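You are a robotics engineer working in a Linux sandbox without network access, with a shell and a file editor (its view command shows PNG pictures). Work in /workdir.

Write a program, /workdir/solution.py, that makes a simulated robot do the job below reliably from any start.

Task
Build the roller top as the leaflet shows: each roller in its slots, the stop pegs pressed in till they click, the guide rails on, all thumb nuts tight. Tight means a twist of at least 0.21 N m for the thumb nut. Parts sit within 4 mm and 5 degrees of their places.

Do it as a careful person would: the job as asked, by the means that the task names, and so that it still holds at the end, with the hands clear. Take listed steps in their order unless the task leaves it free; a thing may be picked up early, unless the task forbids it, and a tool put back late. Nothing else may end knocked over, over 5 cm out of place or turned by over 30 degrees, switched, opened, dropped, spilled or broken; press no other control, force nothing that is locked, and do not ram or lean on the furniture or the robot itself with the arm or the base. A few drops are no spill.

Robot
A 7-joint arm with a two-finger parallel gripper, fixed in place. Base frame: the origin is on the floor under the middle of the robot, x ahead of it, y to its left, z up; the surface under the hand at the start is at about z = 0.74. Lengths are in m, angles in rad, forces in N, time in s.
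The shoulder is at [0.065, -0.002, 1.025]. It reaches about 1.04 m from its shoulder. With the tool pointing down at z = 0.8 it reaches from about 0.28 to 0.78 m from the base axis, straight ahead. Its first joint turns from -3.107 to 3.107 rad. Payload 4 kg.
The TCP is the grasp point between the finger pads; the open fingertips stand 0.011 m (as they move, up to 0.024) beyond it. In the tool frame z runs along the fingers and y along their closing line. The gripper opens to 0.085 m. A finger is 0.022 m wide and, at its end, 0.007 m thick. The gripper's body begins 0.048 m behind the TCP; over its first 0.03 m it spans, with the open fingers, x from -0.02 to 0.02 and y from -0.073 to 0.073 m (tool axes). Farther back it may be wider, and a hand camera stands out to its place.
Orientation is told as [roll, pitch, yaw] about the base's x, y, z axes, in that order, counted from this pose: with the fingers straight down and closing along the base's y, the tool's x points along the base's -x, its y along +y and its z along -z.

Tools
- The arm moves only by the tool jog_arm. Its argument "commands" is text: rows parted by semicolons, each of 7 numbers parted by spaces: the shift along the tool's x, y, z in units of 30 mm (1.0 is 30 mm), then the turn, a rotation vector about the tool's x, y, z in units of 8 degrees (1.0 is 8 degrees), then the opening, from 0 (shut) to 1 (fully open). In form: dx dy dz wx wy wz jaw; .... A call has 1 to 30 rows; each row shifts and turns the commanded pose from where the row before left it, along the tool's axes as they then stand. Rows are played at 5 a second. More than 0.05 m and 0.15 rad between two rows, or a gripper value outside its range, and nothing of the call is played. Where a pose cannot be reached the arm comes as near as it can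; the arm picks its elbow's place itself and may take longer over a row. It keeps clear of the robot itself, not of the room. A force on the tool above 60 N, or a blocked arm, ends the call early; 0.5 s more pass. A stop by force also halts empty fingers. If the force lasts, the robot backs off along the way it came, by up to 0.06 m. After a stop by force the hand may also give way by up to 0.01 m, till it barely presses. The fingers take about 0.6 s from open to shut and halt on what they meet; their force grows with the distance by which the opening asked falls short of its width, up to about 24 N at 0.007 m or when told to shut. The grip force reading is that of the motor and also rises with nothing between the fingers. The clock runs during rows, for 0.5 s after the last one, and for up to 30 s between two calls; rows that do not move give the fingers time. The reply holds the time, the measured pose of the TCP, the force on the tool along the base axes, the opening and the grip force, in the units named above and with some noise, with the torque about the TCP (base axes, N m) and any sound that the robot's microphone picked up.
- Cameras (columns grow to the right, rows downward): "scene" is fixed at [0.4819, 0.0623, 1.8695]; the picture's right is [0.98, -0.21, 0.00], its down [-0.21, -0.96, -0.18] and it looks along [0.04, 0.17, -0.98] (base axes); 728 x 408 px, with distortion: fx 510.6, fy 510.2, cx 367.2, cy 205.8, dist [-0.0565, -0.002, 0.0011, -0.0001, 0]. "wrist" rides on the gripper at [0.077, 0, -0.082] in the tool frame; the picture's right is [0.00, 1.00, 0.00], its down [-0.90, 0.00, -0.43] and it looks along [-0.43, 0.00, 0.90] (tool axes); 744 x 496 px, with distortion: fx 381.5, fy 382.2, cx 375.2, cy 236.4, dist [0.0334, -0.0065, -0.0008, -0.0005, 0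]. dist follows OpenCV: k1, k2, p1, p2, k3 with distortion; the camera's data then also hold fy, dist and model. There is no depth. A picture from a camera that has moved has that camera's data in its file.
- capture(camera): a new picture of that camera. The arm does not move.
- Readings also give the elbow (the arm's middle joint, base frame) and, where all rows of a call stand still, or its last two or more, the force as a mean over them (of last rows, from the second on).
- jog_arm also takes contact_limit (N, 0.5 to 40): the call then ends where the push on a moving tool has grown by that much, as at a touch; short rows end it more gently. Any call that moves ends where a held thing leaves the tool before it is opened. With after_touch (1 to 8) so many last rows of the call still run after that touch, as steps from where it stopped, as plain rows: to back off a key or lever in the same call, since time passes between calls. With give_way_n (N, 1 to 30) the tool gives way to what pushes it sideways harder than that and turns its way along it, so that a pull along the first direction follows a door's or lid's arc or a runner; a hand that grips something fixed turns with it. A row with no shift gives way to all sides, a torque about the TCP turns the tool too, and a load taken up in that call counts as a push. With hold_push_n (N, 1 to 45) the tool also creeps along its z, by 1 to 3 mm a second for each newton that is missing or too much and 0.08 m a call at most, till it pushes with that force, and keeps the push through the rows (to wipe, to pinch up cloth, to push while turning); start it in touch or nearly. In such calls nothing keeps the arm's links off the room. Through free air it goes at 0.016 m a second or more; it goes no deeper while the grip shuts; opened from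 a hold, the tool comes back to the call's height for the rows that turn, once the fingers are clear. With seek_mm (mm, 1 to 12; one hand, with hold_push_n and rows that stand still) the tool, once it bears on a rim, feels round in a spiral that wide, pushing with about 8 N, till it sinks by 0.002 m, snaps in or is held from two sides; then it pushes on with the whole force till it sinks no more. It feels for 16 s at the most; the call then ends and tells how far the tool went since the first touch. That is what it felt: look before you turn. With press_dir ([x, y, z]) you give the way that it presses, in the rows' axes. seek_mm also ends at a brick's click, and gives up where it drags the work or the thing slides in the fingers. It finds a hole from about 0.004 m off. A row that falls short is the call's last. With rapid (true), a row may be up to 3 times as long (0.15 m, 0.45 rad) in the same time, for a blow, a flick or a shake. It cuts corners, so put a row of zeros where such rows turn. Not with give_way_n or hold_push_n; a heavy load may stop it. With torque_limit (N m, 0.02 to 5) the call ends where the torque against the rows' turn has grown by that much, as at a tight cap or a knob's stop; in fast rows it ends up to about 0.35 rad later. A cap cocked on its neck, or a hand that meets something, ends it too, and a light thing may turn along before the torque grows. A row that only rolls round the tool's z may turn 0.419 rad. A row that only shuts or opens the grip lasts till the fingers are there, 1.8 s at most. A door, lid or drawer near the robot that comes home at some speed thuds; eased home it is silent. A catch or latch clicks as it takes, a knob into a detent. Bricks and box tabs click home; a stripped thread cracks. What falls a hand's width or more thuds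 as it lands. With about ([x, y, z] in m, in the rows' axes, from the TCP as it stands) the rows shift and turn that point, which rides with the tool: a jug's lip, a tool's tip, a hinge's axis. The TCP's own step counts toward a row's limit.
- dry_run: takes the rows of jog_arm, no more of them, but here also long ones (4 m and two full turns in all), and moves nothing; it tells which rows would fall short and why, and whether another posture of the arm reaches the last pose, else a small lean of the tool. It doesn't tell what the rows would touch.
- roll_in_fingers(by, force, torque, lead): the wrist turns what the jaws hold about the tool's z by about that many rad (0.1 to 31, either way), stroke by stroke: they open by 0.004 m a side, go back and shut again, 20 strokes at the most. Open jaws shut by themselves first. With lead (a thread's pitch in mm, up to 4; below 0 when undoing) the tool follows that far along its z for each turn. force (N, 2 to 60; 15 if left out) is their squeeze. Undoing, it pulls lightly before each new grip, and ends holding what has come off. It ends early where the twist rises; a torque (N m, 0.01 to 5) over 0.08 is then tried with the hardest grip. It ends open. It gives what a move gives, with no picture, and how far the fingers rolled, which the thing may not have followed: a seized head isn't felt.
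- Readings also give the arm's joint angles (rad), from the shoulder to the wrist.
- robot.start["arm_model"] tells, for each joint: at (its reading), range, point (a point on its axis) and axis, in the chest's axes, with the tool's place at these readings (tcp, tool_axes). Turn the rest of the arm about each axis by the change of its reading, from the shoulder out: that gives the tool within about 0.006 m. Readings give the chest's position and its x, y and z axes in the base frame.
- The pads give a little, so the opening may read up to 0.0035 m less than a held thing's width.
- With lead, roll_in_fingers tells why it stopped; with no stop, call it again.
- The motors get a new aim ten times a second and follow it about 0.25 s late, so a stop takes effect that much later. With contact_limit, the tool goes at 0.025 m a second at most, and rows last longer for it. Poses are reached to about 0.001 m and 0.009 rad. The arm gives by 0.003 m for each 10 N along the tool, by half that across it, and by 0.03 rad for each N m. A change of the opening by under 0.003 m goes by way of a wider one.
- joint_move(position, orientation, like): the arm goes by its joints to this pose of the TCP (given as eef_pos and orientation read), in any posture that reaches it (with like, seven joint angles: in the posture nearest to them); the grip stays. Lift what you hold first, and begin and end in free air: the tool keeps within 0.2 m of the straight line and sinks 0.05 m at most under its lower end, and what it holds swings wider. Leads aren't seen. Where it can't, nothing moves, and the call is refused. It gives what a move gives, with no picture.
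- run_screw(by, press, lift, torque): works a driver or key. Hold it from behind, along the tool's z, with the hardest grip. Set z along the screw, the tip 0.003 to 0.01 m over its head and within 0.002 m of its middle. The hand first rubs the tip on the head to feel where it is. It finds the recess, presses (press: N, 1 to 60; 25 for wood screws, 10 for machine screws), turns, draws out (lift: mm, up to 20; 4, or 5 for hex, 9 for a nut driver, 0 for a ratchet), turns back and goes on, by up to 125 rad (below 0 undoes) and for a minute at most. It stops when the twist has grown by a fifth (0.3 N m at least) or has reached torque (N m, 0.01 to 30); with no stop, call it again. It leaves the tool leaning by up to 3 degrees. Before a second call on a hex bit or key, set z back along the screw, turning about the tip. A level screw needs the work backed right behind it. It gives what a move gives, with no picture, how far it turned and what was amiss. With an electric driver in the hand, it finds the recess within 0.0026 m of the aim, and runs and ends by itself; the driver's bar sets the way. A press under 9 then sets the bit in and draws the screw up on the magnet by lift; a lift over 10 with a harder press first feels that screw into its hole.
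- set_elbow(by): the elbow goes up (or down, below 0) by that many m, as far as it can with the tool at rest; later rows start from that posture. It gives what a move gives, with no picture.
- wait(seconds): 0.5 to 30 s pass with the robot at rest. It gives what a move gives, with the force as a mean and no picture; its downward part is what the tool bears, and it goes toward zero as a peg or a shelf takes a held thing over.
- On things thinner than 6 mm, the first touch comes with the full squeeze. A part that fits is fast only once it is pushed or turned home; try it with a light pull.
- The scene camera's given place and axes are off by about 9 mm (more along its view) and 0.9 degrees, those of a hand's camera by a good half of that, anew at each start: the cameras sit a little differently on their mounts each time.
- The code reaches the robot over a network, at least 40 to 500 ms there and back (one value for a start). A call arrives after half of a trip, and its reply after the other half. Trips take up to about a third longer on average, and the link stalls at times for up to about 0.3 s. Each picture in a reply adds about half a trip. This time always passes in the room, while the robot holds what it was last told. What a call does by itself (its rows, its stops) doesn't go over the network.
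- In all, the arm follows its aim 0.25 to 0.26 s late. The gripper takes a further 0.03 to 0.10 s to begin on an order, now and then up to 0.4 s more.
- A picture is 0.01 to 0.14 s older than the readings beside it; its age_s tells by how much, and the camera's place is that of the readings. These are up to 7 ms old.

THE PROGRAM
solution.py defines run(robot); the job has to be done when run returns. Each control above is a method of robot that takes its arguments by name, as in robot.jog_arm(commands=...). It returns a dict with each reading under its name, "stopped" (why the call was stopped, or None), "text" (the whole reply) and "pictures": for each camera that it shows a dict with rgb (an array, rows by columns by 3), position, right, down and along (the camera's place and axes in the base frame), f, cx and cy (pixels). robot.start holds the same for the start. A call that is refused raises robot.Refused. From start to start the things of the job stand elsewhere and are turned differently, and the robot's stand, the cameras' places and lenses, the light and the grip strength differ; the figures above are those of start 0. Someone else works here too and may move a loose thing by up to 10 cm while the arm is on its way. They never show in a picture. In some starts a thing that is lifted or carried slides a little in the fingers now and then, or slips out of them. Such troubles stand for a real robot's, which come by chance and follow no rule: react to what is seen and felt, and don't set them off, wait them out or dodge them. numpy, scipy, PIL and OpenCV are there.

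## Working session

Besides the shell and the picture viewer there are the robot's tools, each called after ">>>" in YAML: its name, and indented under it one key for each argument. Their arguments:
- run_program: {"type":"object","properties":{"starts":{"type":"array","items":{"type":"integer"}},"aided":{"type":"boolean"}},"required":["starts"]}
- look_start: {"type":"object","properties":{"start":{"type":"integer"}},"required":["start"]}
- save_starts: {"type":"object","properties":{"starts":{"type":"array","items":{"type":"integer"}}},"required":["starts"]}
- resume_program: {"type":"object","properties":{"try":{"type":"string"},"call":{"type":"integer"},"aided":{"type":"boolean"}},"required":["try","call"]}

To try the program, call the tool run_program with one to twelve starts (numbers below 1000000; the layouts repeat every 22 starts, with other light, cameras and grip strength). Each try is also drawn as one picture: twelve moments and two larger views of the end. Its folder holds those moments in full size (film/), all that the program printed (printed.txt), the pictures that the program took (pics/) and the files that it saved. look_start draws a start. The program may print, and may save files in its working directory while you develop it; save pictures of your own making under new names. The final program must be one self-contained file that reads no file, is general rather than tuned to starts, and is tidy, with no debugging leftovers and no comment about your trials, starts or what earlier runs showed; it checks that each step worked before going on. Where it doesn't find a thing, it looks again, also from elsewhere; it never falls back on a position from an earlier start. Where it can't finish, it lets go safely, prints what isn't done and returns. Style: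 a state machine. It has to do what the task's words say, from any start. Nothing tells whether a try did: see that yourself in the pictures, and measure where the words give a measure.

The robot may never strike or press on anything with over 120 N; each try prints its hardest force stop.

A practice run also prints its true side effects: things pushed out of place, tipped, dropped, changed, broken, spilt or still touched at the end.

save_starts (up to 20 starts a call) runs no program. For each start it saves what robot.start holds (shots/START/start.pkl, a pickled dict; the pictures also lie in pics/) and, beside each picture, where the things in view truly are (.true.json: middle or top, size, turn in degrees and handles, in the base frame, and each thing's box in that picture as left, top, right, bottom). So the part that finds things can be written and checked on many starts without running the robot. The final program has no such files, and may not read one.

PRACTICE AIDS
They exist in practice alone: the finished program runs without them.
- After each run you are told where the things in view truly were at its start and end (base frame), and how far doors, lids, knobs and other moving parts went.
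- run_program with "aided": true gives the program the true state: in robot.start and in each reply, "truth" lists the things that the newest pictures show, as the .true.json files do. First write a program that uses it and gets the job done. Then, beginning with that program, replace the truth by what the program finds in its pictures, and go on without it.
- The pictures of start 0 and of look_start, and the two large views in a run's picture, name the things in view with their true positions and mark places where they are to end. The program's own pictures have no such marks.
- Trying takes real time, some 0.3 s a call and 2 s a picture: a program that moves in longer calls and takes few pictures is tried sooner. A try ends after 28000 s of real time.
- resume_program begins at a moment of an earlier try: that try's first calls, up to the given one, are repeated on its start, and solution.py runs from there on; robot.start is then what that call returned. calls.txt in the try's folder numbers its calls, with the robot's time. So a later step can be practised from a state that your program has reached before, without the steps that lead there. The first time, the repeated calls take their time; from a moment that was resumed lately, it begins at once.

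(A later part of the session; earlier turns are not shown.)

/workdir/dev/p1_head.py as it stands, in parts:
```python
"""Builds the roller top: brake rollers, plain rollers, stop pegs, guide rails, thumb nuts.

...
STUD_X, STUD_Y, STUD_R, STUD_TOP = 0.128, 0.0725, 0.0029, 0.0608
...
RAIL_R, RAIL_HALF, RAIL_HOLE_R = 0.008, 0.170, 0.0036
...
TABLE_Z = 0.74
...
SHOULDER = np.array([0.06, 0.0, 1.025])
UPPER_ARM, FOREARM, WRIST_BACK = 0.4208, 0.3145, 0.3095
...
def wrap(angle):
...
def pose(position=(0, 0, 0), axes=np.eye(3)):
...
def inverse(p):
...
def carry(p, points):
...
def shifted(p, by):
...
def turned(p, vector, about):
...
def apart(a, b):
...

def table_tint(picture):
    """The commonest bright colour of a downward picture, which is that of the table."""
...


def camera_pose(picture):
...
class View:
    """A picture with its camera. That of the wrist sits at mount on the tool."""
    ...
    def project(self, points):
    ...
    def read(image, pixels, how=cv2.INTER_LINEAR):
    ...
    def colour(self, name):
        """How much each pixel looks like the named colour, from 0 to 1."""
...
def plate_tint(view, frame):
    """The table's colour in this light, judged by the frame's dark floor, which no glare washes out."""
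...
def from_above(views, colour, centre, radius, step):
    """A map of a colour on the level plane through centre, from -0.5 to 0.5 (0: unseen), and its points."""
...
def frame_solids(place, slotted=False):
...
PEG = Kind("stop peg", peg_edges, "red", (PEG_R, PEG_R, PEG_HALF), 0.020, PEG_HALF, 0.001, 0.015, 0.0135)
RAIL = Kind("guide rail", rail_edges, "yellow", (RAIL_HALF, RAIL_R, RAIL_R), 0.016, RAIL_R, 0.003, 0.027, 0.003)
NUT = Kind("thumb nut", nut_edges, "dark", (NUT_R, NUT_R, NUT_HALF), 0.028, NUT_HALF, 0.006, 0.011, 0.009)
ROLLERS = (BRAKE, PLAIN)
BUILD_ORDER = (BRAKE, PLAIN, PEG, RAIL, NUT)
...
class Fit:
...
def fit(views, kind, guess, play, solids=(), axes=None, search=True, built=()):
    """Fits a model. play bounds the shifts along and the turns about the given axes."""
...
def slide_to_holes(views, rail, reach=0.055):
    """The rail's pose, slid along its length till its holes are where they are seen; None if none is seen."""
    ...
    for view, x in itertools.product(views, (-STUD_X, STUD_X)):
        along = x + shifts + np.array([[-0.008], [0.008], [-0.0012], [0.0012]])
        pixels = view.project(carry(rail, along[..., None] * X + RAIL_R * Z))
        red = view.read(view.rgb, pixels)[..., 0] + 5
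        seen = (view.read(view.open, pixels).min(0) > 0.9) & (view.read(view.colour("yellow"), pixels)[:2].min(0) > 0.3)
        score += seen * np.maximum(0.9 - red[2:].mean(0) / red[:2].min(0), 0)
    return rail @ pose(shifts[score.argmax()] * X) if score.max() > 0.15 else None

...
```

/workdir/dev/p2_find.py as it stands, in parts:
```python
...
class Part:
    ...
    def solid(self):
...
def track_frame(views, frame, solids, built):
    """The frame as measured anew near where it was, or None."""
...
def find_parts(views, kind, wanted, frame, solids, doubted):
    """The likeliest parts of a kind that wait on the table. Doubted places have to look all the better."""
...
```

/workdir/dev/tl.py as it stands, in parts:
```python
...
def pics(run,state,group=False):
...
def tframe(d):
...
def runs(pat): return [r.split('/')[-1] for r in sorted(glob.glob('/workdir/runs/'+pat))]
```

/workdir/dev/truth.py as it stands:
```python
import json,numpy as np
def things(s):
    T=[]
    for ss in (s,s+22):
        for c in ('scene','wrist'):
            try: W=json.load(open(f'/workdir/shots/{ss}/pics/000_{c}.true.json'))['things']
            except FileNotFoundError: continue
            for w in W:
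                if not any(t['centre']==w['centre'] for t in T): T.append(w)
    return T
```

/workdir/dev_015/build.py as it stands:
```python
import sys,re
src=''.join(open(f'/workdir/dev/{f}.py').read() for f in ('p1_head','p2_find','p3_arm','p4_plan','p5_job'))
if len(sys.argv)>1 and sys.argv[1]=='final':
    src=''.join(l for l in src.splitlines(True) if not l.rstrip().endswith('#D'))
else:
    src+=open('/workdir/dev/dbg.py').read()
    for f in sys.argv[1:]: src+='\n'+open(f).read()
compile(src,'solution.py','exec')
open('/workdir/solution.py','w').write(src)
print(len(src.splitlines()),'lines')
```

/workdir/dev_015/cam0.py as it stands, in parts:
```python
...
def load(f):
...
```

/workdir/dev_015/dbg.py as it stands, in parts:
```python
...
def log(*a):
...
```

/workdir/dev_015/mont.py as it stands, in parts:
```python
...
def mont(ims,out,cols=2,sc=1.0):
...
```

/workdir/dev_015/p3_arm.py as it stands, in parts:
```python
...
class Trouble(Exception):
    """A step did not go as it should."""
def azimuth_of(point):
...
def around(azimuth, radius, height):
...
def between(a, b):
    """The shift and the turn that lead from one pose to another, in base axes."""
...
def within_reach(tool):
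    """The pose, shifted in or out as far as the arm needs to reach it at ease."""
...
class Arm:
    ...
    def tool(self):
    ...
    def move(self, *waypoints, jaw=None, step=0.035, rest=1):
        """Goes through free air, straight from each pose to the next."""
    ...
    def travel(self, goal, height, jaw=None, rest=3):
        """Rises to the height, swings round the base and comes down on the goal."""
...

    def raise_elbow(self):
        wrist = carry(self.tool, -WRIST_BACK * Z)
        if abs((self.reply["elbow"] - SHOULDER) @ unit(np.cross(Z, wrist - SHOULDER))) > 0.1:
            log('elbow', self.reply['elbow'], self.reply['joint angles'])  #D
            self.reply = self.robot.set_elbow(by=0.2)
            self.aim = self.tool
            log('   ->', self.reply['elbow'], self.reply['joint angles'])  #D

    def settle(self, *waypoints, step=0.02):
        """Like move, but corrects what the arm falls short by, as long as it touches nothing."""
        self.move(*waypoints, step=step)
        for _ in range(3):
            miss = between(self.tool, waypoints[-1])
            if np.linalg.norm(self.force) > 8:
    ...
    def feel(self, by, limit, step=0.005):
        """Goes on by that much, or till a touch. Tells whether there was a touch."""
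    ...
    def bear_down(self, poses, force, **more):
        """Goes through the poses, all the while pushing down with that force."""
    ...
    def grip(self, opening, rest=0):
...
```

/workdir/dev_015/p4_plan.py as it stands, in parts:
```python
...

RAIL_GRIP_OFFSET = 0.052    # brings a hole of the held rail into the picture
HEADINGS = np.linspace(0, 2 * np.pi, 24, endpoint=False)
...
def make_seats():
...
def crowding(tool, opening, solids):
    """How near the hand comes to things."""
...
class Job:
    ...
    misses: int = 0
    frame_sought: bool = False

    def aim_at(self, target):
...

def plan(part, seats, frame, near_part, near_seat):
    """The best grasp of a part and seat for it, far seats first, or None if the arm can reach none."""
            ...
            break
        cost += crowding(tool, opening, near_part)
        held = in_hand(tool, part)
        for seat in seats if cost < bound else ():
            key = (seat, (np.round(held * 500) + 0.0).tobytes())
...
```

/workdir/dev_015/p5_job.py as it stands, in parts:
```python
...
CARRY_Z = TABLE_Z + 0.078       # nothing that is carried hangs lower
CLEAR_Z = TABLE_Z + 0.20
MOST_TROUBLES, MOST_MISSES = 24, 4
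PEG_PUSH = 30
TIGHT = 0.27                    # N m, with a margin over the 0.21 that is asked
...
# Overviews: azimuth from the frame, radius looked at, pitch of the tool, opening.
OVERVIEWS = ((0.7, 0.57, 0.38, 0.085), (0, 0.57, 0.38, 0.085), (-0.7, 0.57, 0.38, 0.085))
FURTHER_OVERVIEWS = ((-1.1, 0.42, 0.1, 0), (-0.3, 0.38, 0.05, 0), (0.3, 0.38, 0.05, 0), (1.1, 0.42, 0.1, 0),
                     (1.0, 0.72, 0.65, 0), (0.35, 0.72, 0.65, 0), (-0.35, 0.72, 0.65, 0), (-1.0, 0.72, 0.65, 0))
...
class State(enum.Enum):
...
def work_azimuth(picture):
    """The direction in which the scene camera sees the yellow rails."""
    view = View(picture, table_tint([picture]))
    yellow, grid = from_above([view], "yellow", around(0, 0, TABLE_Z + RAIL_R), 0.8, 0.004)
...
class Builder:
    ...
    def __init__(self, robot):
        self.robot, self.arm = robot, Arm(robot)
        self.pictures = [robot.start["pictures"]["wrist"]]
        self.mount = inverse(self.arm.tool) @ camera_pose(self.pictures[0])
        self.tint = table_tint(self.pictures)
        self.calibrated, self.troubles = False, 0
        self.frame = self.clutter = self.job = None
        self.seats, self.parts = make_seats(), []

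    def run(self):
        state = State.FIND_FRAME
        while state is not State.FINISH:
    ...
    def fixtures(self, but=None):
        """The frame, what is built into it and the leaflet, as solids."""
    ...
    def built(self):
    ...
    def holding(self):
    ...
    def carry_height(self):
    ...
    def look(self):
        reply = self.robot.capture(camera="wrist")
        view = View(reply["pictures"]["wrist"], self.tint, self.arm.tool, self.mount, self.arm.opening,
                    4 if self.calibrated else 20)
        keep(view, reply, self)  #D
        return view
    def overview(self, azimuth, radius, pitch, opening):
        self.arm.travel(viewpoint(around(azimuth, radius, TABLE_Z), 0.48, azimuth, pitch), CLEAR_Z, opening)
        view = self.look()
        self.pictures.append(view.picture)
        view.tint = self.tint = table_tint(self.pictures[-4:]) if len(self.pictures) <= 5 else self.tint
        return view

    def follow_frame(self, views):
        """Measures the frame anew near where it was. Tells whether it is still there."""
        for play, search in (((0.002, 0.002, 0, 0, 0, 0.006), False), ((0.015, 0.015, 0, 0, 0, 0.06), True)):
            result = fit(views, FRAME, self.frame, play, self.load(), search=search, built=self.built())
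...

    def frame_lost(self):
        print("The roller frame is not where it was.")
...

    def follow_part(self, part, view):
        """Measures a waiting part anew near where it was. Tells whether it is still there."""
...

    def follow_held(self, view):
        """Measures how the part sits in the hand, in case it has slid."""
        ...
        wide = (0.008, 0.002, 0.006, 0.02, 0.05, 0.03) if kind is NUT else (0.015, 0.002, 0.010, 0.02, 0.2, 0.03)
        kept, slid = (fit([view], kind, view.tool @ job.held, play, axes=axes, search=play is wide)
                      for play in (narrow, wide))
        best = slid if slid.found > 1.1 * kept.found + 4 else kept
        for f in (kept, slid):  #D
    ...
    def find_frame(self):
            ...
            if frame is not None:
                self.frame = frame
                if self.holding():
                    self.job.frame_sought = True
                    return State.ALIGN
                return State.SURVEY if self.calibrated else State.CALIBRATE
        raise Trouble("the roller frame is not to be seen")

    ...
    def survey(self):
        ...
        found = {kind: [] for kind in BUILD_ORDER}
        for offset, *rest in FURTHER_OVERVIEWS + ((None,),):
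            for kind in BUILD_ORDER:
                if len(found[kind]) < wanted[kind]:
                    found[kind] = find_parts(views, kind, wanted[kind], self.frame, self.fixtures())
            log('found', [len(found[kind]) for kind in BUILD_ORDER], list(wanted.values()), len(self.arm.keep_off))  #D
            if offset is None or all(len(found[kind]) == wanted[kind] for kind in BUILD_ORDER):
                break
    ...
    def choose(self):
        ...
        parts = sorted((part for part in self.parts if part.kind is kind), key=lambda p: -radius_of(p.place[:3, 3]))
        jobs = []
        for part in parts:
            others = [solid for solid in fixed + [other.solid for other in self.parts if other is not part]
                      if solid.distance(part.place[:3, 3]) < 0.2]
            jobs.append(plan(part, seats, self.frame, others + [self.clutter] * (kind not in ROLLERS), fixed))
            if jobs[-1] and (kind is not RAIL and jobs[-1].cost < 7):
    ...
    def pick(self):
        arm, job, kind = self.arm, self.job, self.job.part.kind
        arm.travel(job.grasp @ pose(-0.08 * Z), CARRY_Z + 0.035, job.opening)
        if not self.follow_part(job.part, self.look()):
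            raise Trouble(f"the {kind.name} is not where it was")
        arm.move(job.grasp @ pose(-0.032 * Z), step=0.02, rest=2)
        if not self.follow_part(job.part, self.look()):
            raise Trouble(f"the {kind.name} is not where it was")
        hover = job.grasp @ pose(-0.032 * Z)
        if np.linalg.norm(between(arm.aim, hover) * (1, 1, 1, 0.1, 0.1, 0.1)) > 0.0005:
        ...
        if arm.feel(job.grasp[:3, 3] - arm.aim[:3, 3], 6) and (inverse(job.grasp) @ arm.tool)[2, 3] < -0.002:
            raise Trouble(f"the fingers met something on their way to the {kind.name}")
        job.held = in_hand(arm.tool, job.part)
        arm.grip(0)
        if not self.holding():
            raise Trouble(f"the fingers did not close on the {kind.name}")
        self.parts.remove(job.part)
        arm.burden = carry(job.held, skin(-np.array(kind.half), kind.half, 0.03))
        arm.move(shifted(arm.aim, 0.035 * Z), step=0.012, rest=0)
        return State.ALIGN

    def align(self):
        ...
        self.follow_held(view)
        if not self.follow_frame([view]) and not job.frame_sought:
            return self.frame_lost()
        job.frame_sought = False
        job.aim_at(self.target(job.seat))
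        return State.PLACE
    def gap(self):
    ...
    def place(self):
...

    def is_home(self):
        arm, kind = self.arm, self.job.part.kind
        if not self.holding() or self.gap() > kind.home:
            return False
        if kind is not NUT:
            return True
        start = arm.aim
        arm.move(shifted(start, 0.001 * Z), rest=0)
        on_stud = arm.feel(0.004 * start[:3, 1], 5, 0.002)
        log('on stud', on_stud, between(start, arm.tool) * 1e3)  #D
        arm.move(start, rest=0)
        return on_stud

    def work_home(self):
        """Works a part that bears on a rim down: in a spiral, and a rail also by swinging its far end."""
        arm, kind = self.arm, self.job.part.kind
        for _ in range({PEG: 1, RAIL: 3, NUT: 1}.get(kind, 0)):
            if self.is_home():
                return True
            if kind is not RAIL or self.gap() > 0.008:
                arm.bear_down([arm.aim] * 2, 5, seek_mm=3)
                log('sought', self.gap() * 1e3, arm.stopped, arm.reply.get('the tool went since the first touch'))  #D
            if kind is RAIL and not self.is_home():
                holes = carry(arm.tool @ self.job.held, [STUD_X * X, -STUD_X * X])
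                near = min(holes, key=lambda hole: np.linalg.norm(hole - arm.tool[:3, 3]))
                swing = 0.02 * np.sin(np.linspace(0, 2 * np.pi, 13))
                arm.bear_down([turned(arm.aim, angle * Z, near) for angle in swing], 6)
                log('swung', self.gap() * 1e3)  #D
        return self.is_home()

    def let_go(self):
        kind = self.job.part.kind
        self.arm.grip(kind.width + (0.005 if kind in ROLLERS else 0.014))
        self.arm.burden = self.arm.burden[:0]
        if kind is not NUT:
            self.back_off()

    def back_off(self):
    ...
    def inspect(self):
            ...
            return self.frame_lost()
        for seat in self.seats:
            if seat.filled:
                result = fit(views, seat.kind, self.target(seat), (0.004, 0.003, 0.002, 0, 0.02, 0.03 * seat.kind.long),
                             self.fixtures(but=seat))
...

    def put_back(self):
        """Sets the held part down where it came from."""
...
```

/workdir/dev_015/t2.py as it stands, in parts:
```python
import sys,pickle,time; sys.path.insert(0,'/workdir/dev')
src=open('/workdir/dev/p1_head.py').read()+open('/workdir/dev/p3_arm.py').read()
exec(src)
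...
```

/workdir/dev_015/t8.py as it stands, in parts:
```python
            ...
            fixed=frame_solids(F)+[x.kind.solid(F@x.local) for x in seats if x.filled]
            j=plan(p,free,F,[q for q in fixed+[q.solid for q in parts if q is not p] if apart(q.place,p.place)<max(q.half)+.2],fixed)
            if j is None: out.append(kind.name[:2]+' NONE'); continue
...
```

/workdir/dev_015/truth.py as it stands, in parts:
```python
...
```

```bash
cd /workdir && cat > dev/t9.py <<'E'
exec(open('/workdir/dev/tl.py').read())
from truth import things
for s in list(range(200,220))+list(range(22,46))+[60,67,82,89,104,111]:
    d=pickle.load(open(f'/workdir/shots/{s}/start.pkl','rb')); p=d['pictures']['scene']
    v=View(p,table_tint(p)); yellow, grid = from_above([v], "yellow", around(0, 0, TABLE_Z + RAIL_R), 0.8, 0.004)
    pts = grid[(yellow > 0) & (np.linalg.norm(grid[..., :2] - SHOULDER[:2], axis=-1) < 0.8)]
    f=[t for t in things(s) if 'frame' in t['name']][0]
    j=np.array(d['joint angles'])
    print(s,s%22,j if j[1]<.2 or abs(j[2])>1.3 else '',np.round(f['centre'][:2],3),f['yaw'],'az err %.2f'%(azimuth_of(np.median(pts,0))-azimuth_of(np.array(f['centre']))) if len(pts)>40 else 'NONE',len(pts))
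E
python3 dev/t9.py
```

```text
200 2  [0.57 0.22] -47.0 az err -0.06 1365
201 3  [0.55 0.3 ] -46.0 az err -0.10 957
202 4  [0.53 0.35] -54.0 az err 0.08 1247
203 5  [0.56 0.25] -49.0 az err -0.16 1245
204 6  [0.58 0.32] -38.0 az err -0.20 1188
205 7 [-0.76  0.77 -1.49  1.61  0.77  1.48  2.36] [0.48 0.28] -47.0 az err -0.03 1239
206 8  [0.54 0.36] -36.0 az err -0.07 1462
207 9  [0.55 0.38] -43.0 az err -0.11 1141
208 10  [0.52 0.41] -36.0 az err 0.00 1240
209 11  [0.56 0.23] -53.0 az err -0.15 1144
210 12 [ 1.64  0.16 -0.01  1.57  0.    1.42  1.5 ] [0.5  0.39] -38.0 az err 0.08 1140
211 13  [0.57 0.4 ] -43.0 az err -0.08 1181
212 14  [0.48 0.3 ] -42.0 az err 0.15 1245
213 15  [0.56 0.39] -34.0 az err -0.08 1330
214 16  [0.61 0.27] -52.0 az err -0.15 1425
215 17  [0.58 0.3 ] -43.0 az err -0.16 1172
216 18  [0.59 0.27] -45.0 az err -0.02 1091
217 19 [ 2.13 -0.84  1.37  1.65  0.83  1.67  2.39] [0.5 0.4] 132.0 az err 0.15 1169
218 20  [0.55 0.35] -50.0 az err -0.13 1119
219 21  [0.58 0.34] -43.0 az err -0.04 1397
22 0  [0.64 0.32] -38.0 az err -0.18 1236
23 1  [ 0.46 -0.45] -132.0 az err -0.07 1643
24 2 [-0.83  0.46 -1.45  1.54  0.46  1.54  2.52] [0.57 0.22] -47.0 az err 0.02 1232
25 3  [0.55 0.3 ] -46.0 az err -0.17 977
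26 4 [-0.79  0.5  -1.51  1.57  0.5   1.54  2.42] [0.53 0.35] -54.0 az err 0.08 1324
27 5 [ 2.16 -0.71  1.44  1.57  0.71  1.66  2.45] [0.56 0.25] -49.0 az err -0.18 1268
28 6  [0.58 0.32] -38.0 az err -0.24 1141
29 7  [0.48 0.28] -47.0 az err 0.04 1081
30 8  [0.54 0.36] -36.0 az err -0.09 1468
31 9 [ 2.1  -0.7   1.5   1.61  0.7   1.58  2.52] [0.55 0.38] -43.0 az err -0.13 1275
32 10 [ 2.22 -0.91  1.29  1.64  0.88  1.74  2.26] [0.52 0.41] -36.0 az err 0.01 1217
33 11  [0.56 0.23] -53.0 az err -0.12 1056
34 12  [0.5  0.39] -38.0 az err 0.05 1445
35 13  [0.57 0.4 ] -43.0 az err -0.08 1223
36 14  [0.48 0.3 ] -42.0 az err -0.01 1503
37 15  [0.56 0.39] -34.0 az err -0.15 993
38 16  [0.61 0.27] -52.0 az err -0.15 1233
39 17  [0.58 0.3 ] -43.0 az err -0.23 1448
40 18  [0.59 0.27] -45.0 az err 0.08 1116
41 19  [0.5 0.4] 132.0 az err 0.19 1219
42 20  [0.55 0.35] -50.0 az err -0.06 1388
43 21  [0.58 0.34] -43.0 az err 0.00 1136
44 0  [0.64 0.32] -38.0 az err -0.21 1426
45 1  [ 0.46 -0.45] -132.0 az err -0.03 1341
60 16  [0.61 0.27] -52.0 az err -0.16 1028
67 1  [ 0.46 -0.45] -132.0 az err 0.01 1202
82 16  [0.61 0.27] -52.0 az err -0.13 1038
89 1  [ 0.46 -0.45] -132.0 az err -0.05 1196
104 16  [0.61 0.27] -52.0 az err -0.16 1413
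111 1  [ 0.46 -0.45] -132.0 az err -0.02 1315
```

```bash
cd /workdir && python3 - <<'E'
def rep(a,b):
    global s
    assert s.count(a)==1,(s.count(a),a); s=s.replace(a,b)
p='/workdir/dev/p3_arm.py'; s=open(p).read()
rep('''    def raise_elbow(self):
        wrist = carry(self.tool, -WRIST_BACK * Z)
        if abs(''','''    def raise_elbow(self):
        """Brings the arm back to its plain posture, with the elbow up, if it has strayed from it."""
        joints, wrist = self.reply["joint angles"], carry(self.tool, -WRIST_BACK * Z)
        if joints[1] < 0 or abs(joints[2]) > 1.4:
            if self.aim[2, 3] < 0.97:
                self.move(within_reach(shifted(self.aim, Z * (0.97 - self.aim[2, 3]))))
            azimuth = float(azimuth_of(wrist))
            self.reply = self.robot.joint_move(position=around(azimuth, 0.42, 1.03).tolist(),
                                               orientation=[0.0, 0.0, wrap(azimuth - np.pi)],
                                               like=[azimuth, 0.35, 0.0, 1.57, 0.0, 1.22, 0.0])
            self.aim = self.tool
            log('unfolded', joints, self.reply['joint angles'], self.reply['text'])  #D
        elif abs(''')
open(p,'w').write(s)

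p='/workdir/dev/p4_plan.py'; s=open(p).read()
rep('''    frame_sought: bool = False
''','''    lifted: bool = False
''')
rep('''def plan(part, seats, frame, near_part, near_seat):''','''def plan(part, seats, frame, near_part, near_seat, shunned):''')
rep('''        cost += crowding(tool, opening, near_part)
''','''        cost += crowding(tool, opening, near_part)
        cost += 3 * sum(np.linalg.norm(between(tool, other) * (1, 1, 1, 0.05, 0.05, 0.05)) < 0.012 for other in shunned)
''')
open(p,'w').write(s)

p='/workdir/dev/p5_job.py'; s=open(p).read()
rep('MOST_TROUBLES, MOST_MISSES = 24, 4','MOST_TROUBLES, MOST_MISSES = 10, 4      # in a row; with one part in the hand')
rep('''(0, 0.57, 0.38, 0.085), (-0.7,''','''(0, 0.70, 0.6, 0.085), (0, 0.55, 0.35, 0.085), (-0.7,''')
rep('table_tint([picture])','table_tint(picture)')
rep('''        self.pictures = [robot.start["pictures"]["wrist"]]
        self.mount = inverse(self.arm.tool) @ camera_pose(self.pictures[0])
        self.tint = table_tint(self.pictures)
        self.calibrated, self.troubles = False, 0
        self.frame = self.clutter = self.job = None
        self.seats, self.parts = make_seats(), []
''','''        self.mount = inverse(self.arm.tool) @ camera_pose(robot.start["pictures"]["wrist"])
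        self.calibrated, self.troubles, self.most_done = False, 0, 0
        self.tint = self.frame = self.clutter = self.job = None
        self.seats, self.parts = make_seats(), []
        self.doubted, self.shunned = [], []     # places that held no part; grasps that failed
''')
rep('''        view = View(reply["pictures"]["wrist"], self.tint, self.arm.tool, self.mount, self.arm.opening,
                    4 if self.calibrated else 20)
''','''        picture = reply["pictures"]["wrist"]
        view = View(picture, table_tint(picture) if self.tint is None else self.tint,
                    self.arm.tool, self.mount, self.arm.opening, 4 if self.calibrated else 20)
''')
rep('''        view = self.look()
        self.pictures.append(view.picture)
        view.tint = self.tint = table_tint(self.pictures[-4:]) if len(self.pictures) <= 5 else self.tint
        return view
''','''        return self.look()
''')
a=s.index('        for play, search in (((0.002'); b=s.index('    def frame_lost')
s=s[:a]+'''        frame = track_frame(views, self.frame, self.load(), self.built())
        self.frame = self.frame if frame is None else frame
        return frame is not None

'''+s[b:]
a=s.index('    def follow_part'); b=s.index('    def follow_held')
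s=s[:a]+'''    def follow_part(self, first):
        """Measures the part that is to be picked anew, near where it was, and moves the grasp along."""
        view, part = self.look(), self.job.part
        play = (0.012, 0.008, 0.004, 0, 0, 0.06) if part.kind.long else (0.008, 0.008, 0.001, 0, 0, 0)
        result = fit([view], part.kind, part.place, play)
        if part.kind is RAIL and first:
            slid = slide_to_holes([view], result.place)
            result = Fit(part.place) if slid is None else fit([view], RAIL, slid, (0.003, 0.002, 0.002, 0, 0, 0.01))
        log('part', result.support, result.found, between(part.place, result.place) * 1e3, near(part.kind, result.place))  #D
        if result.support < 0.35 or result.found < 20:
            self.doubted.append(part.place)
            raise Trouble(f"the {part.kind.name} is not where it was")
        self.job.grasp = result.place @ inverse(part.place) @ self.job.grasp
        part.place = result.place

'''+s[b:]
rep('''        kept, slid = (fit([view], kind, view.tool @ job.held, play, axes=axes, search=play is wide)
                      for play in (narrow, wide))
''','''        guess = view.tool @ job.held
        holed = slide_to_holes([view], guess, 0.03) if kind is RAIL else None
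        kept, slid = (fit([view], kind, guess if holed is None else holed, play, axes=axes, search=play is wide)
                      for play in (narrow, wide))
''')
rep('''                self.frame = frame
                if self.holding():
                    self.job.frame_sought = True
                    return State.ALIGN
                return State.SURVEY if self.calibrated else State.CALIBRATE
''','''                self.frame = frame
                if self.calibrated:
                    return State.ALIGN if self.holding() else State.SURVEY
                self.tint = plate_tint(view, frame)
                return State.CALIBRATE
''')
rep('''                if len(found[kind]) < wanted[kind]:
                    found[kind] = find_parts(views, kind, wanted[kind], self.frame, self.fixtures())
''','''                if unsure(kind):
                    found[kind] = find_parts(views, kind, wanted[kind], self.frame, self.fixtures(), self.doubted)
''')
rep('''        for offset, *rest in FURTHER_OVERVIEWS + ((None,),):''','''
        def unsure(kind):
            return sum(part.merit > SURE for part in found[kind]) < wanted[kind]

        for offset, *rest in FURTHER_OVERVIEWS + ((None,),):''')
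rep('''all(len(found[kind]) == wanted[kind] for kind in BUILD_ORDER):''','''not any(map(unsure, BUILD_ORDER)):''')
rep('''        jobs = []
        for part in parts:''','''        if kind is RAIL:    # a rail that is built on next to the waiting one would be in the hand's way
            seats = [max(seats, key=lambda seat: sum(apart(self.target(seat), part.place) for part in parts))]
        jobs = []
        for part in parts:''')
rep('''(kind not in ROLLERS), fixed))''','''(kind not in ROLLERS), fixed,
                             self.shunned))''')
rep('''        if not self.follow_part(job.part, self.look()):
            raise Trouble(f"the {kind.name} is not where it was")
        arm.move(job.grasp @ pose(-0.032 * Z), step=0.02, rest=2)
        if not self.follow_part(job.part, self.look()):
            raise Trouble(f"the {kind.name} is not where it was")
''','''        self.follow_part(first=True)
        arm.move(job.grasp @ pose(-0.032 * Z), step=0.02, rest=2)
        self.follow_part(first=False)
''')
rep('''            raise Trouble(f"the fingers met something on their way to the {kind.name}")
''','''            self.shunned.append(job.grasp)
            raise Trouble(f"the fingers met something on their way to the {kind.name}")
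''')
rep('''            raise Trouble(f"the fingers did not close on the {kind.name}")
        self.parts.remove(job.part)
''','''            self.shunned.append(job.grasp)
            raise Trouble(f"the fingers did not close on the {kind.name}")
        self.parts.remove(job.part)
        job.lifted = True
''')
rep('''        arm.move(shifted(arm.aim, 0.035 * Z), step=0.012, rest=0)
        return State.ALIGN
''','''        if arm.feel(0.035 * Z, LIFT_PULL):
            raise Trouble(f"the {kind.name} could not be lifted")
        return State.ALIGN
''')
rep('PEG_PUSH = 30','PEG_PUSH, LIFT_PULL = 30, 8')
rep('''        if not self.follow_frame([view]) and not job.frame_sought:
            return self.frame_lost()
        job.frame_sought = False
''','''        if not self.follow_frame([view]):
            return self.frame_lost()
''')
a=s.index('    def is_home'); b=s.index('    def let_go')
s=s[:a]+'''    def is_home(self):
        """Tells whether the held part is down in its seat. A nut shows it by not giving way sideways."""
        arm, job, kind = self.arm, self.job, self.job.part.kind
        off = carry(inverse(self.target(job.seat)) @ arm.tool @ job.held, STUD_X * (kind is RAIL) * np.array([X, -X]))
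        if not self.holding() or self.gap() > kind.home or np.abs(off[:, 1]).max() > 0.006:
            return False
        if kind is not NUT:
            return True
        start = arm.tool
        arm.move(shifted(start, 0.001 * Z), rest=0)
        arm.feel(0.0045 * start[:3, 1], 5, 0.002)
        on_stud = apart(start, arm.tool) < 0.0022
        log('on stud', on_stud, between(start, arm.tool) * 1e3)  #D
        arm.move(start, rest=0)
        return on_stud

    def work_home(self):
        """Works a part that bears on a rim down: in a spiral, and a rail also by swinging its far end."""
        arm, kind = self.arm, self.job.part.kind
        for _ in range({PEG: 1, RAIL: 3, NUT: 1}.get(kind, 0)):
            if self.is_home():
                return True
            before = self.gap()
            if kind is not RAIL or before > 0.008:
                arm.bear_down([arm.aim] * 2, 5, seek_mm=3)
                log('sought', self.gap() * 1e3, arm.stopped, arm.reply.get('the tool went since the first touch'))  #D
            if kind is RAIL and not self.is_home():
                holes = carry(arm.tool @ self.job.held, [STUD_X * X, -STUD_X * X])
                near = min(holes, key=lambda hole: np.linalg.norm(hole - arm.tool[:3, 3]))
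                swing = 0.02 * np.sin(np.linspace(0, 2 * np.pi, 13))
                arm.bear_down([turned(arm.aim, angle * Z, near) for angle in swing], 6)
                log('swung', self.gap() * 1e3)  #D
            if self.gap() > before - 0.0015:
                break
        return self.is_home()

'''+s[b:]
rep('''        self.job = None
        return State.CHOOSE if any(''','''        self.job = None
        done = sum(seat.fast for seat in self.seats)
        if done > self.most_done:
            self.most_done, self.troubles = done, 0
        return State.CHOOSE if any(''')
a=s.index('        for seat in self.seats:\n            if seat.filled:\n                result'); b=s.index('    def put_back')
s=s[:a]+'''        step = max((seat.kind for seat in self.seats if seat.filled), key=BUILD_ORDER.index)
        for seat in self.seats:
            if seat.kind is step and not self.sits(seat, views):
                seat.filled = seat.fast = False
                raise Trouble(f"the {step.name} does not sit in {seat.name}")
        return State.CHOOSE

    def sits(self, seat, views):
        """Tells whether the pictures show the seat's part in its place."""
        kind, target = seat.kind, self.target(seat)
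        result = fit(views, kind, target, (0.004, 0.003, 0.002, 0, 0.02, 0.03 * kind.long), self.fixtures(but=seat))
        log('seat', seat.name, result.support, result.found, result.seen, between(target, result.place) * 1e3)  #D
        return result.support > 0.48 and result.found >= 20 and np.linalg.norm(between(target, result.place)[:3]) < 0.0045

    def recover(self):
        arm, job, given_up = self.arm, self.job, self.troubles > MOST_TROUBLES
        arm.aim = arm.tool
        if self.holding():
            job.misses += 1
            if not arm.feel(Z * np.clip(self.carry_height() - arm.aim[2, 3], 0.005, 0.04), LIFT_PULL):
                return State.PUT_BACK if given_up or job.misses >= MOST_MISSES else State.ALIGN
        if arm.jaw < arm.opening - 0.002:
            arm.grip(arm.opening + 0.010)
        arm.burden, self.job = arm.burden[:0], None
        self.back_off()
        if given_up:
            return State.FINISH
        return State.SURVEY if self.calibrated else State.FIND_FRAME

'''+s[b:]
open(p,'w').write(s)
E
sed -i 's/+\[q.solid for q in parts if q is not p\] if apart(q.place,p.place)<max(q.half)+.2\],fixed)/+[q.solid for q in parts if q is not p] if apart(q.place,p.place)<max(q.half)+.2],fixed,[])/' dev/t8.py
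python3 dev/build.py && python3 dev/undef.py
cat > dev/t9.py <<'E'
exec(open('/workdir/dev/tl.py').read())
# negative and positive seat checks, hole finder
seats=make_seats()
for run in runs('015_start1[23][4-9012]'):
    if not pics(run,'INSPECT'): continue
    tint=plate_tint(lv(run,1)[0],tframe(lv(run,1)[1])); neg={}; pos={}
    for g in pics(run,'INSPECT',True):
        L=[lv(run,n) for n in g]; vs=[v for v,_ in L]; d=L[-1][1]
        for v in vs: v.tint=np.float32(tint)
        for x,f in zip(seats,d['filled']): x.filled=f
        F=track_frame(vs,d['frame'],[],[(x.kind,x.local) for x in seats if x.filled])
        if F is None: print('lost'); continue
        last=max(BUILD_ORDER.index(x.kind) for x in seats if x.filled)
        for x in seats:
            if BUILD_ORDER.index(x.kind) in (last,last+1):
                r=fit(vs,x.kind,F@x.local,(0.004, 0.003, 0.002, 0, 0.02, 0.03 * x.kind.long),frame_solids(F)+[y.kind.solid(F@y.local) for y in seats if y.filled and y is not x])
                (pos if x.filled else neg).setdefault(x.kind.name[:2],[]).append(r.support)
    o=[]
    for n in pics(run,'PICK')+pics(run,'ALIGN'):
        v,d=lv(run,n); v.tint=np.float32(tint)
        if d['kind']!='guide rail': continue
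        P=d['place'] if n in pics(run,'PICK') else v.tool@d['held']; P=fit([v],RAIL,P,(0.012, 0.008, 0.004, 0, 0, 0.06)).place
        q=slide_to_holes([v],P@pose(.02*X)); t=tplace(d,RAIL,P)
        o.append('-' if q is None else '%.1f'%(carry(inverse(q),t[:3,3])[0]*1e3))
    print(run[9:],'pos',{k:round(min(a),2) for k,a in pos.items()},'neg',{k:round(max(a),2) for k,a in neg.items()},' '.join(o))
E
python3 dev/t9.py | sed 's/np.float64//g; s/[()]//g'
```

```text
1600 lines
unused local back hand_boxes
unused local s frame_solids
unused local own all_profiles
unused local span fit
unused local place find_frame
unused local points crowding
unused local kind open_seats
unused local near work_home
unused: ['run', 'time']
unused methods: ['__init__', '__init__', '__init__', '__init__', 'find_frame', 'calibrate', 'survey', 'choose', 'pick', 'align', 'press', 'screw', 'tighten', 'inspect', 'recover', 'put_back']
long lines [674, 709, 1222, 1240, 1329, 1508, 1524, 1585, 1590, 1591, 1592]
124 pos {'br': 0.89, 'pl': 0.77, 'st': 1.0} neg {'pl': 0.34, 'st': 0.0, 'gu': 0.34} -0.4 0.6 -0.7 -0.7 2.1
125 pos {'br': 0.85, 'pl': 0.71, 'st': 1.0, 'gu': 0.81, 'th': 0.77} neg {'pl': 0.3, 'st': 0.0, 'gu': 0.39, 'th': 0.31} -1.0 -1.4 0.0 0.8 -1.2 -1.3 -0.5
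126 pos {'br': 0.85, 'pl': 0.75, 'st': 1.0, 'gu': 0.08, 'th': 0.77} neg {'pl': 0.3, 'st': 0.0, 'gu': 0.38, 'th': 0.14} -0.6 -0.9 0.5 1.5 -0.6 -0.5 -1.0
127 pos {'br': 0.87, 'pl': 0.74, 'st': 1.0, 'gu': 0.88, 'th': 0.79} neg {'pl': 0.36, 'st': 0.0, 'gu': 0.39, 'th': 0.18} -0.7 - -0.2 -3.1 - -
128 pos {'br': 0.85, 'pl': 0.8, 'st': 1.0, 'gu': 0.87, 'th': 0.79} neg {'pl': 0.35, 'st': 0.0, 'gu': 0.41, 'th': 0.19} 0.6 -1.4 1.7 -0.7 3.0 2.4 3.8
129 pos {'br': 0.86, 'pl': 0.65, 'st': 0.72, 'gu': 0.75, 'th': 0.73} neg {'pl': 0.2, 'st': 0.0, 'gu': 0.36, 'th': 0.24} -3.3 -0.7 0.6 -0.4 2.9 2.8
130 pos {'br': 0.92, 'pl': 0.68, 'st': 1.0, 'gu': 0.86, 'th': 0.76} neg {'pl': 0.32, 'st': 0.0, 'gu': 0.36, 'th': 0.14} -1.1 -1.5 -0.2 -1.2 -0.8 0.7
131 pos {'br': 0.87, 'pl': 0.69, 'st': 1.0, 'gu': 0.88, 'th': 0.84} neg {'pl': 0.32, 'st': 0.0, 'gu': 0.39, 'th': 0.15} -1.2 -1.4 -1.4 -1.5 1.2 1.9
132 pos {'br': 0.83, 'pl': 0.73, 'st': 1.0, 'gu': 0.8} neg {'pl': 0.37, 'st': 0.0, 'gu': 0.4, 'th': 0.27} -0.4 0.7 -0.8 -1.0 -0.7 -0.8 -1.8
```

```bash
cd /workdir && grep "job guide" runs/015_start127/log.txt | cut -c1-160; python3 - <<'E'
exec(open('/workdir/dev/tl.py').read())
run='015_start127'; ims=[]
for n in sorted(pics(run,'PICK')+pics(run,'ALIGN')):
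    v,d=lv(run,n)
    if d['kind']=='guide rail': ims.append(bgr(v)[:330,200:544])
mont(ims,'/workdir/dev/v/a.png',6,.6)
E
```

```text
 331.8 job guide rail the left wall 0.8814 [0.2998 0.5225 0.7691 -1.13 -0 -0] 0.034 [0.4823 0.6901 0.8027 -1.23 -0 0]
 357.7 job guide rail the right wall 1.08 [0.0703 0.4674 0.7698 -0.8973 -0 0] 0.034 [0.3948 0.5555 0.8027 -1.15 -0 -0]
```

View /workdir/dev/v/a.png

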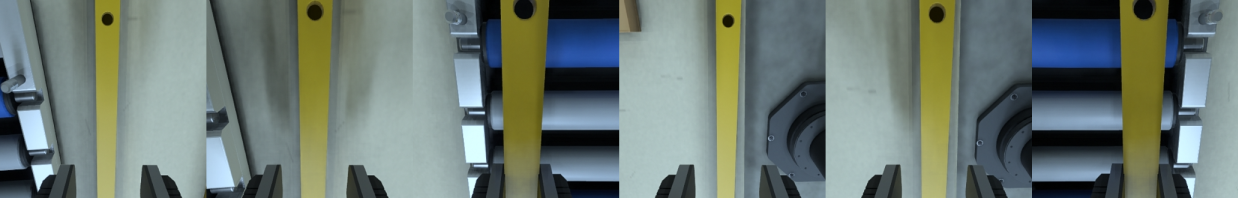

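```bash
cd /workdir && python3 - <<'E'
def rep(a,b):
    global s
    assert s.count(a)==1,(s.count(a),a); s=s.replace(a,b)
p='/workdir/dev/p1_head.py'; s=open(p).read()
rep('''        along = x + shifts + np.array([[-0.008], [0.008], [-0.0012], [0.0012]])
        pixels = view.project(carry(rail, along[..., None] * X + RAIL_R * Z))
        red = view.read(view.rgb, pixels)[..., 0] + 5
        seen = (view.read(view.open, pixels).min(0) > 0.9) & (view.read(view.colour("yellow"), pixels)[:2].min(0) > 0.3)
        score += seen * np.maximum(0.9 - red[2:].mean(0) / red[:2].min(0), 0)
''','''        hole, face = [-0.0015 * X, 0 * X, 0.0015 * X], [-0.008 * np.sign(x) * X, -0.0055 * Y, 0.0055 * Y]
        pixels = view.project(carry(rail, np.array(hole + face)[:, None] + (x + shifts)[:, None] * X + RAIL_R * Z))
        red = view.read(view.rgb, pixels)[..., 0] + 5
        seen = (view.read(view.open, pixels).min(0) > 0.9) & (view.read(view.colour("yellow"), pixels)[3:].min(0) > 0.3)
        score += seen * np.maximum(0.9 - red[:3].mean(0) / red[3:].min(0), 0)
''')
open(p,'w').write(s)
p='/workdir/dev/p4_plan.py'; s=open(p).read()
rep('RAIL_GRIP_OFFSET = 0.052','RAIL_GRIP_OFFSET = 0.056')
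open(p,'w').write(s)
p='/workdir/dev/p5_job.py'; s=open(p).read()
rep('''        arm.travel(job.grasp @ pose(-0.08 * Z), CARRY_Z + 0.035, job.opening)
''','''        to_hole = max(RAIL_GRIP_OFFSET + job.held[0, 3], 0) * (kind is RAIL)
        arm.travel(job.grasp @ pose((to_hole, 0, -0.08)), CARRY_Z + 0.035, job.opening)
''')
rep('''(0.003, 0.002, 0.002, 0, 0, 0.01))''','''(0.004, 0.002, 0.002, 0, 0, 0.01))''')
rep('result.support > 0.48 and','result.support > 0.52 and')
rep('''        holed = slide_to_holes([view], guess, 0.03) if kind is RAIL else None
        kept, slid = (fit([view], kind, guess if holed is None else holed, play, axes=axes, search=play is wide)
                      for play in (narrow, wide))
''','''        holed = slide_to_holes([view], guess, 0.03) if kind is RAIL else None
        kept = fit([view], kind, guess, narrow, axes=axes, search=False)
        slid = fit([view], kind, guess if holed is None else holed, wide, axes=axes)
''')
open(p,'w').write(s)
E
python3 dev/t9.py | sed 's/.*} //'; python3 dev/build.py
```

```text
-0.4 0.6 -0.2 -0.7 0.1
-0.5 -1.4 -0.5 1.3 -1.2 -1.3 -0.5
-0.6 -0.9 0.5 1.5 -0.6 -1.0 -2.0
-0.7 -0.7 -0.2 -1.1 0.4 -0.2
-0.4 1.1 -1.3 -1.7 0.5 -0.6 -0.7
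0.7 -0.2 -0.9 0.6 1.4 0.8
-0.6 -1.5 -0.2 -1.2 -1.3 0.7
-0.7 -0.9 -0.4 1.0 0.2 -0.6
0.1 0.2 -0.3 -1.0 -0.7 -0.8 -1.8
1601 lines
```

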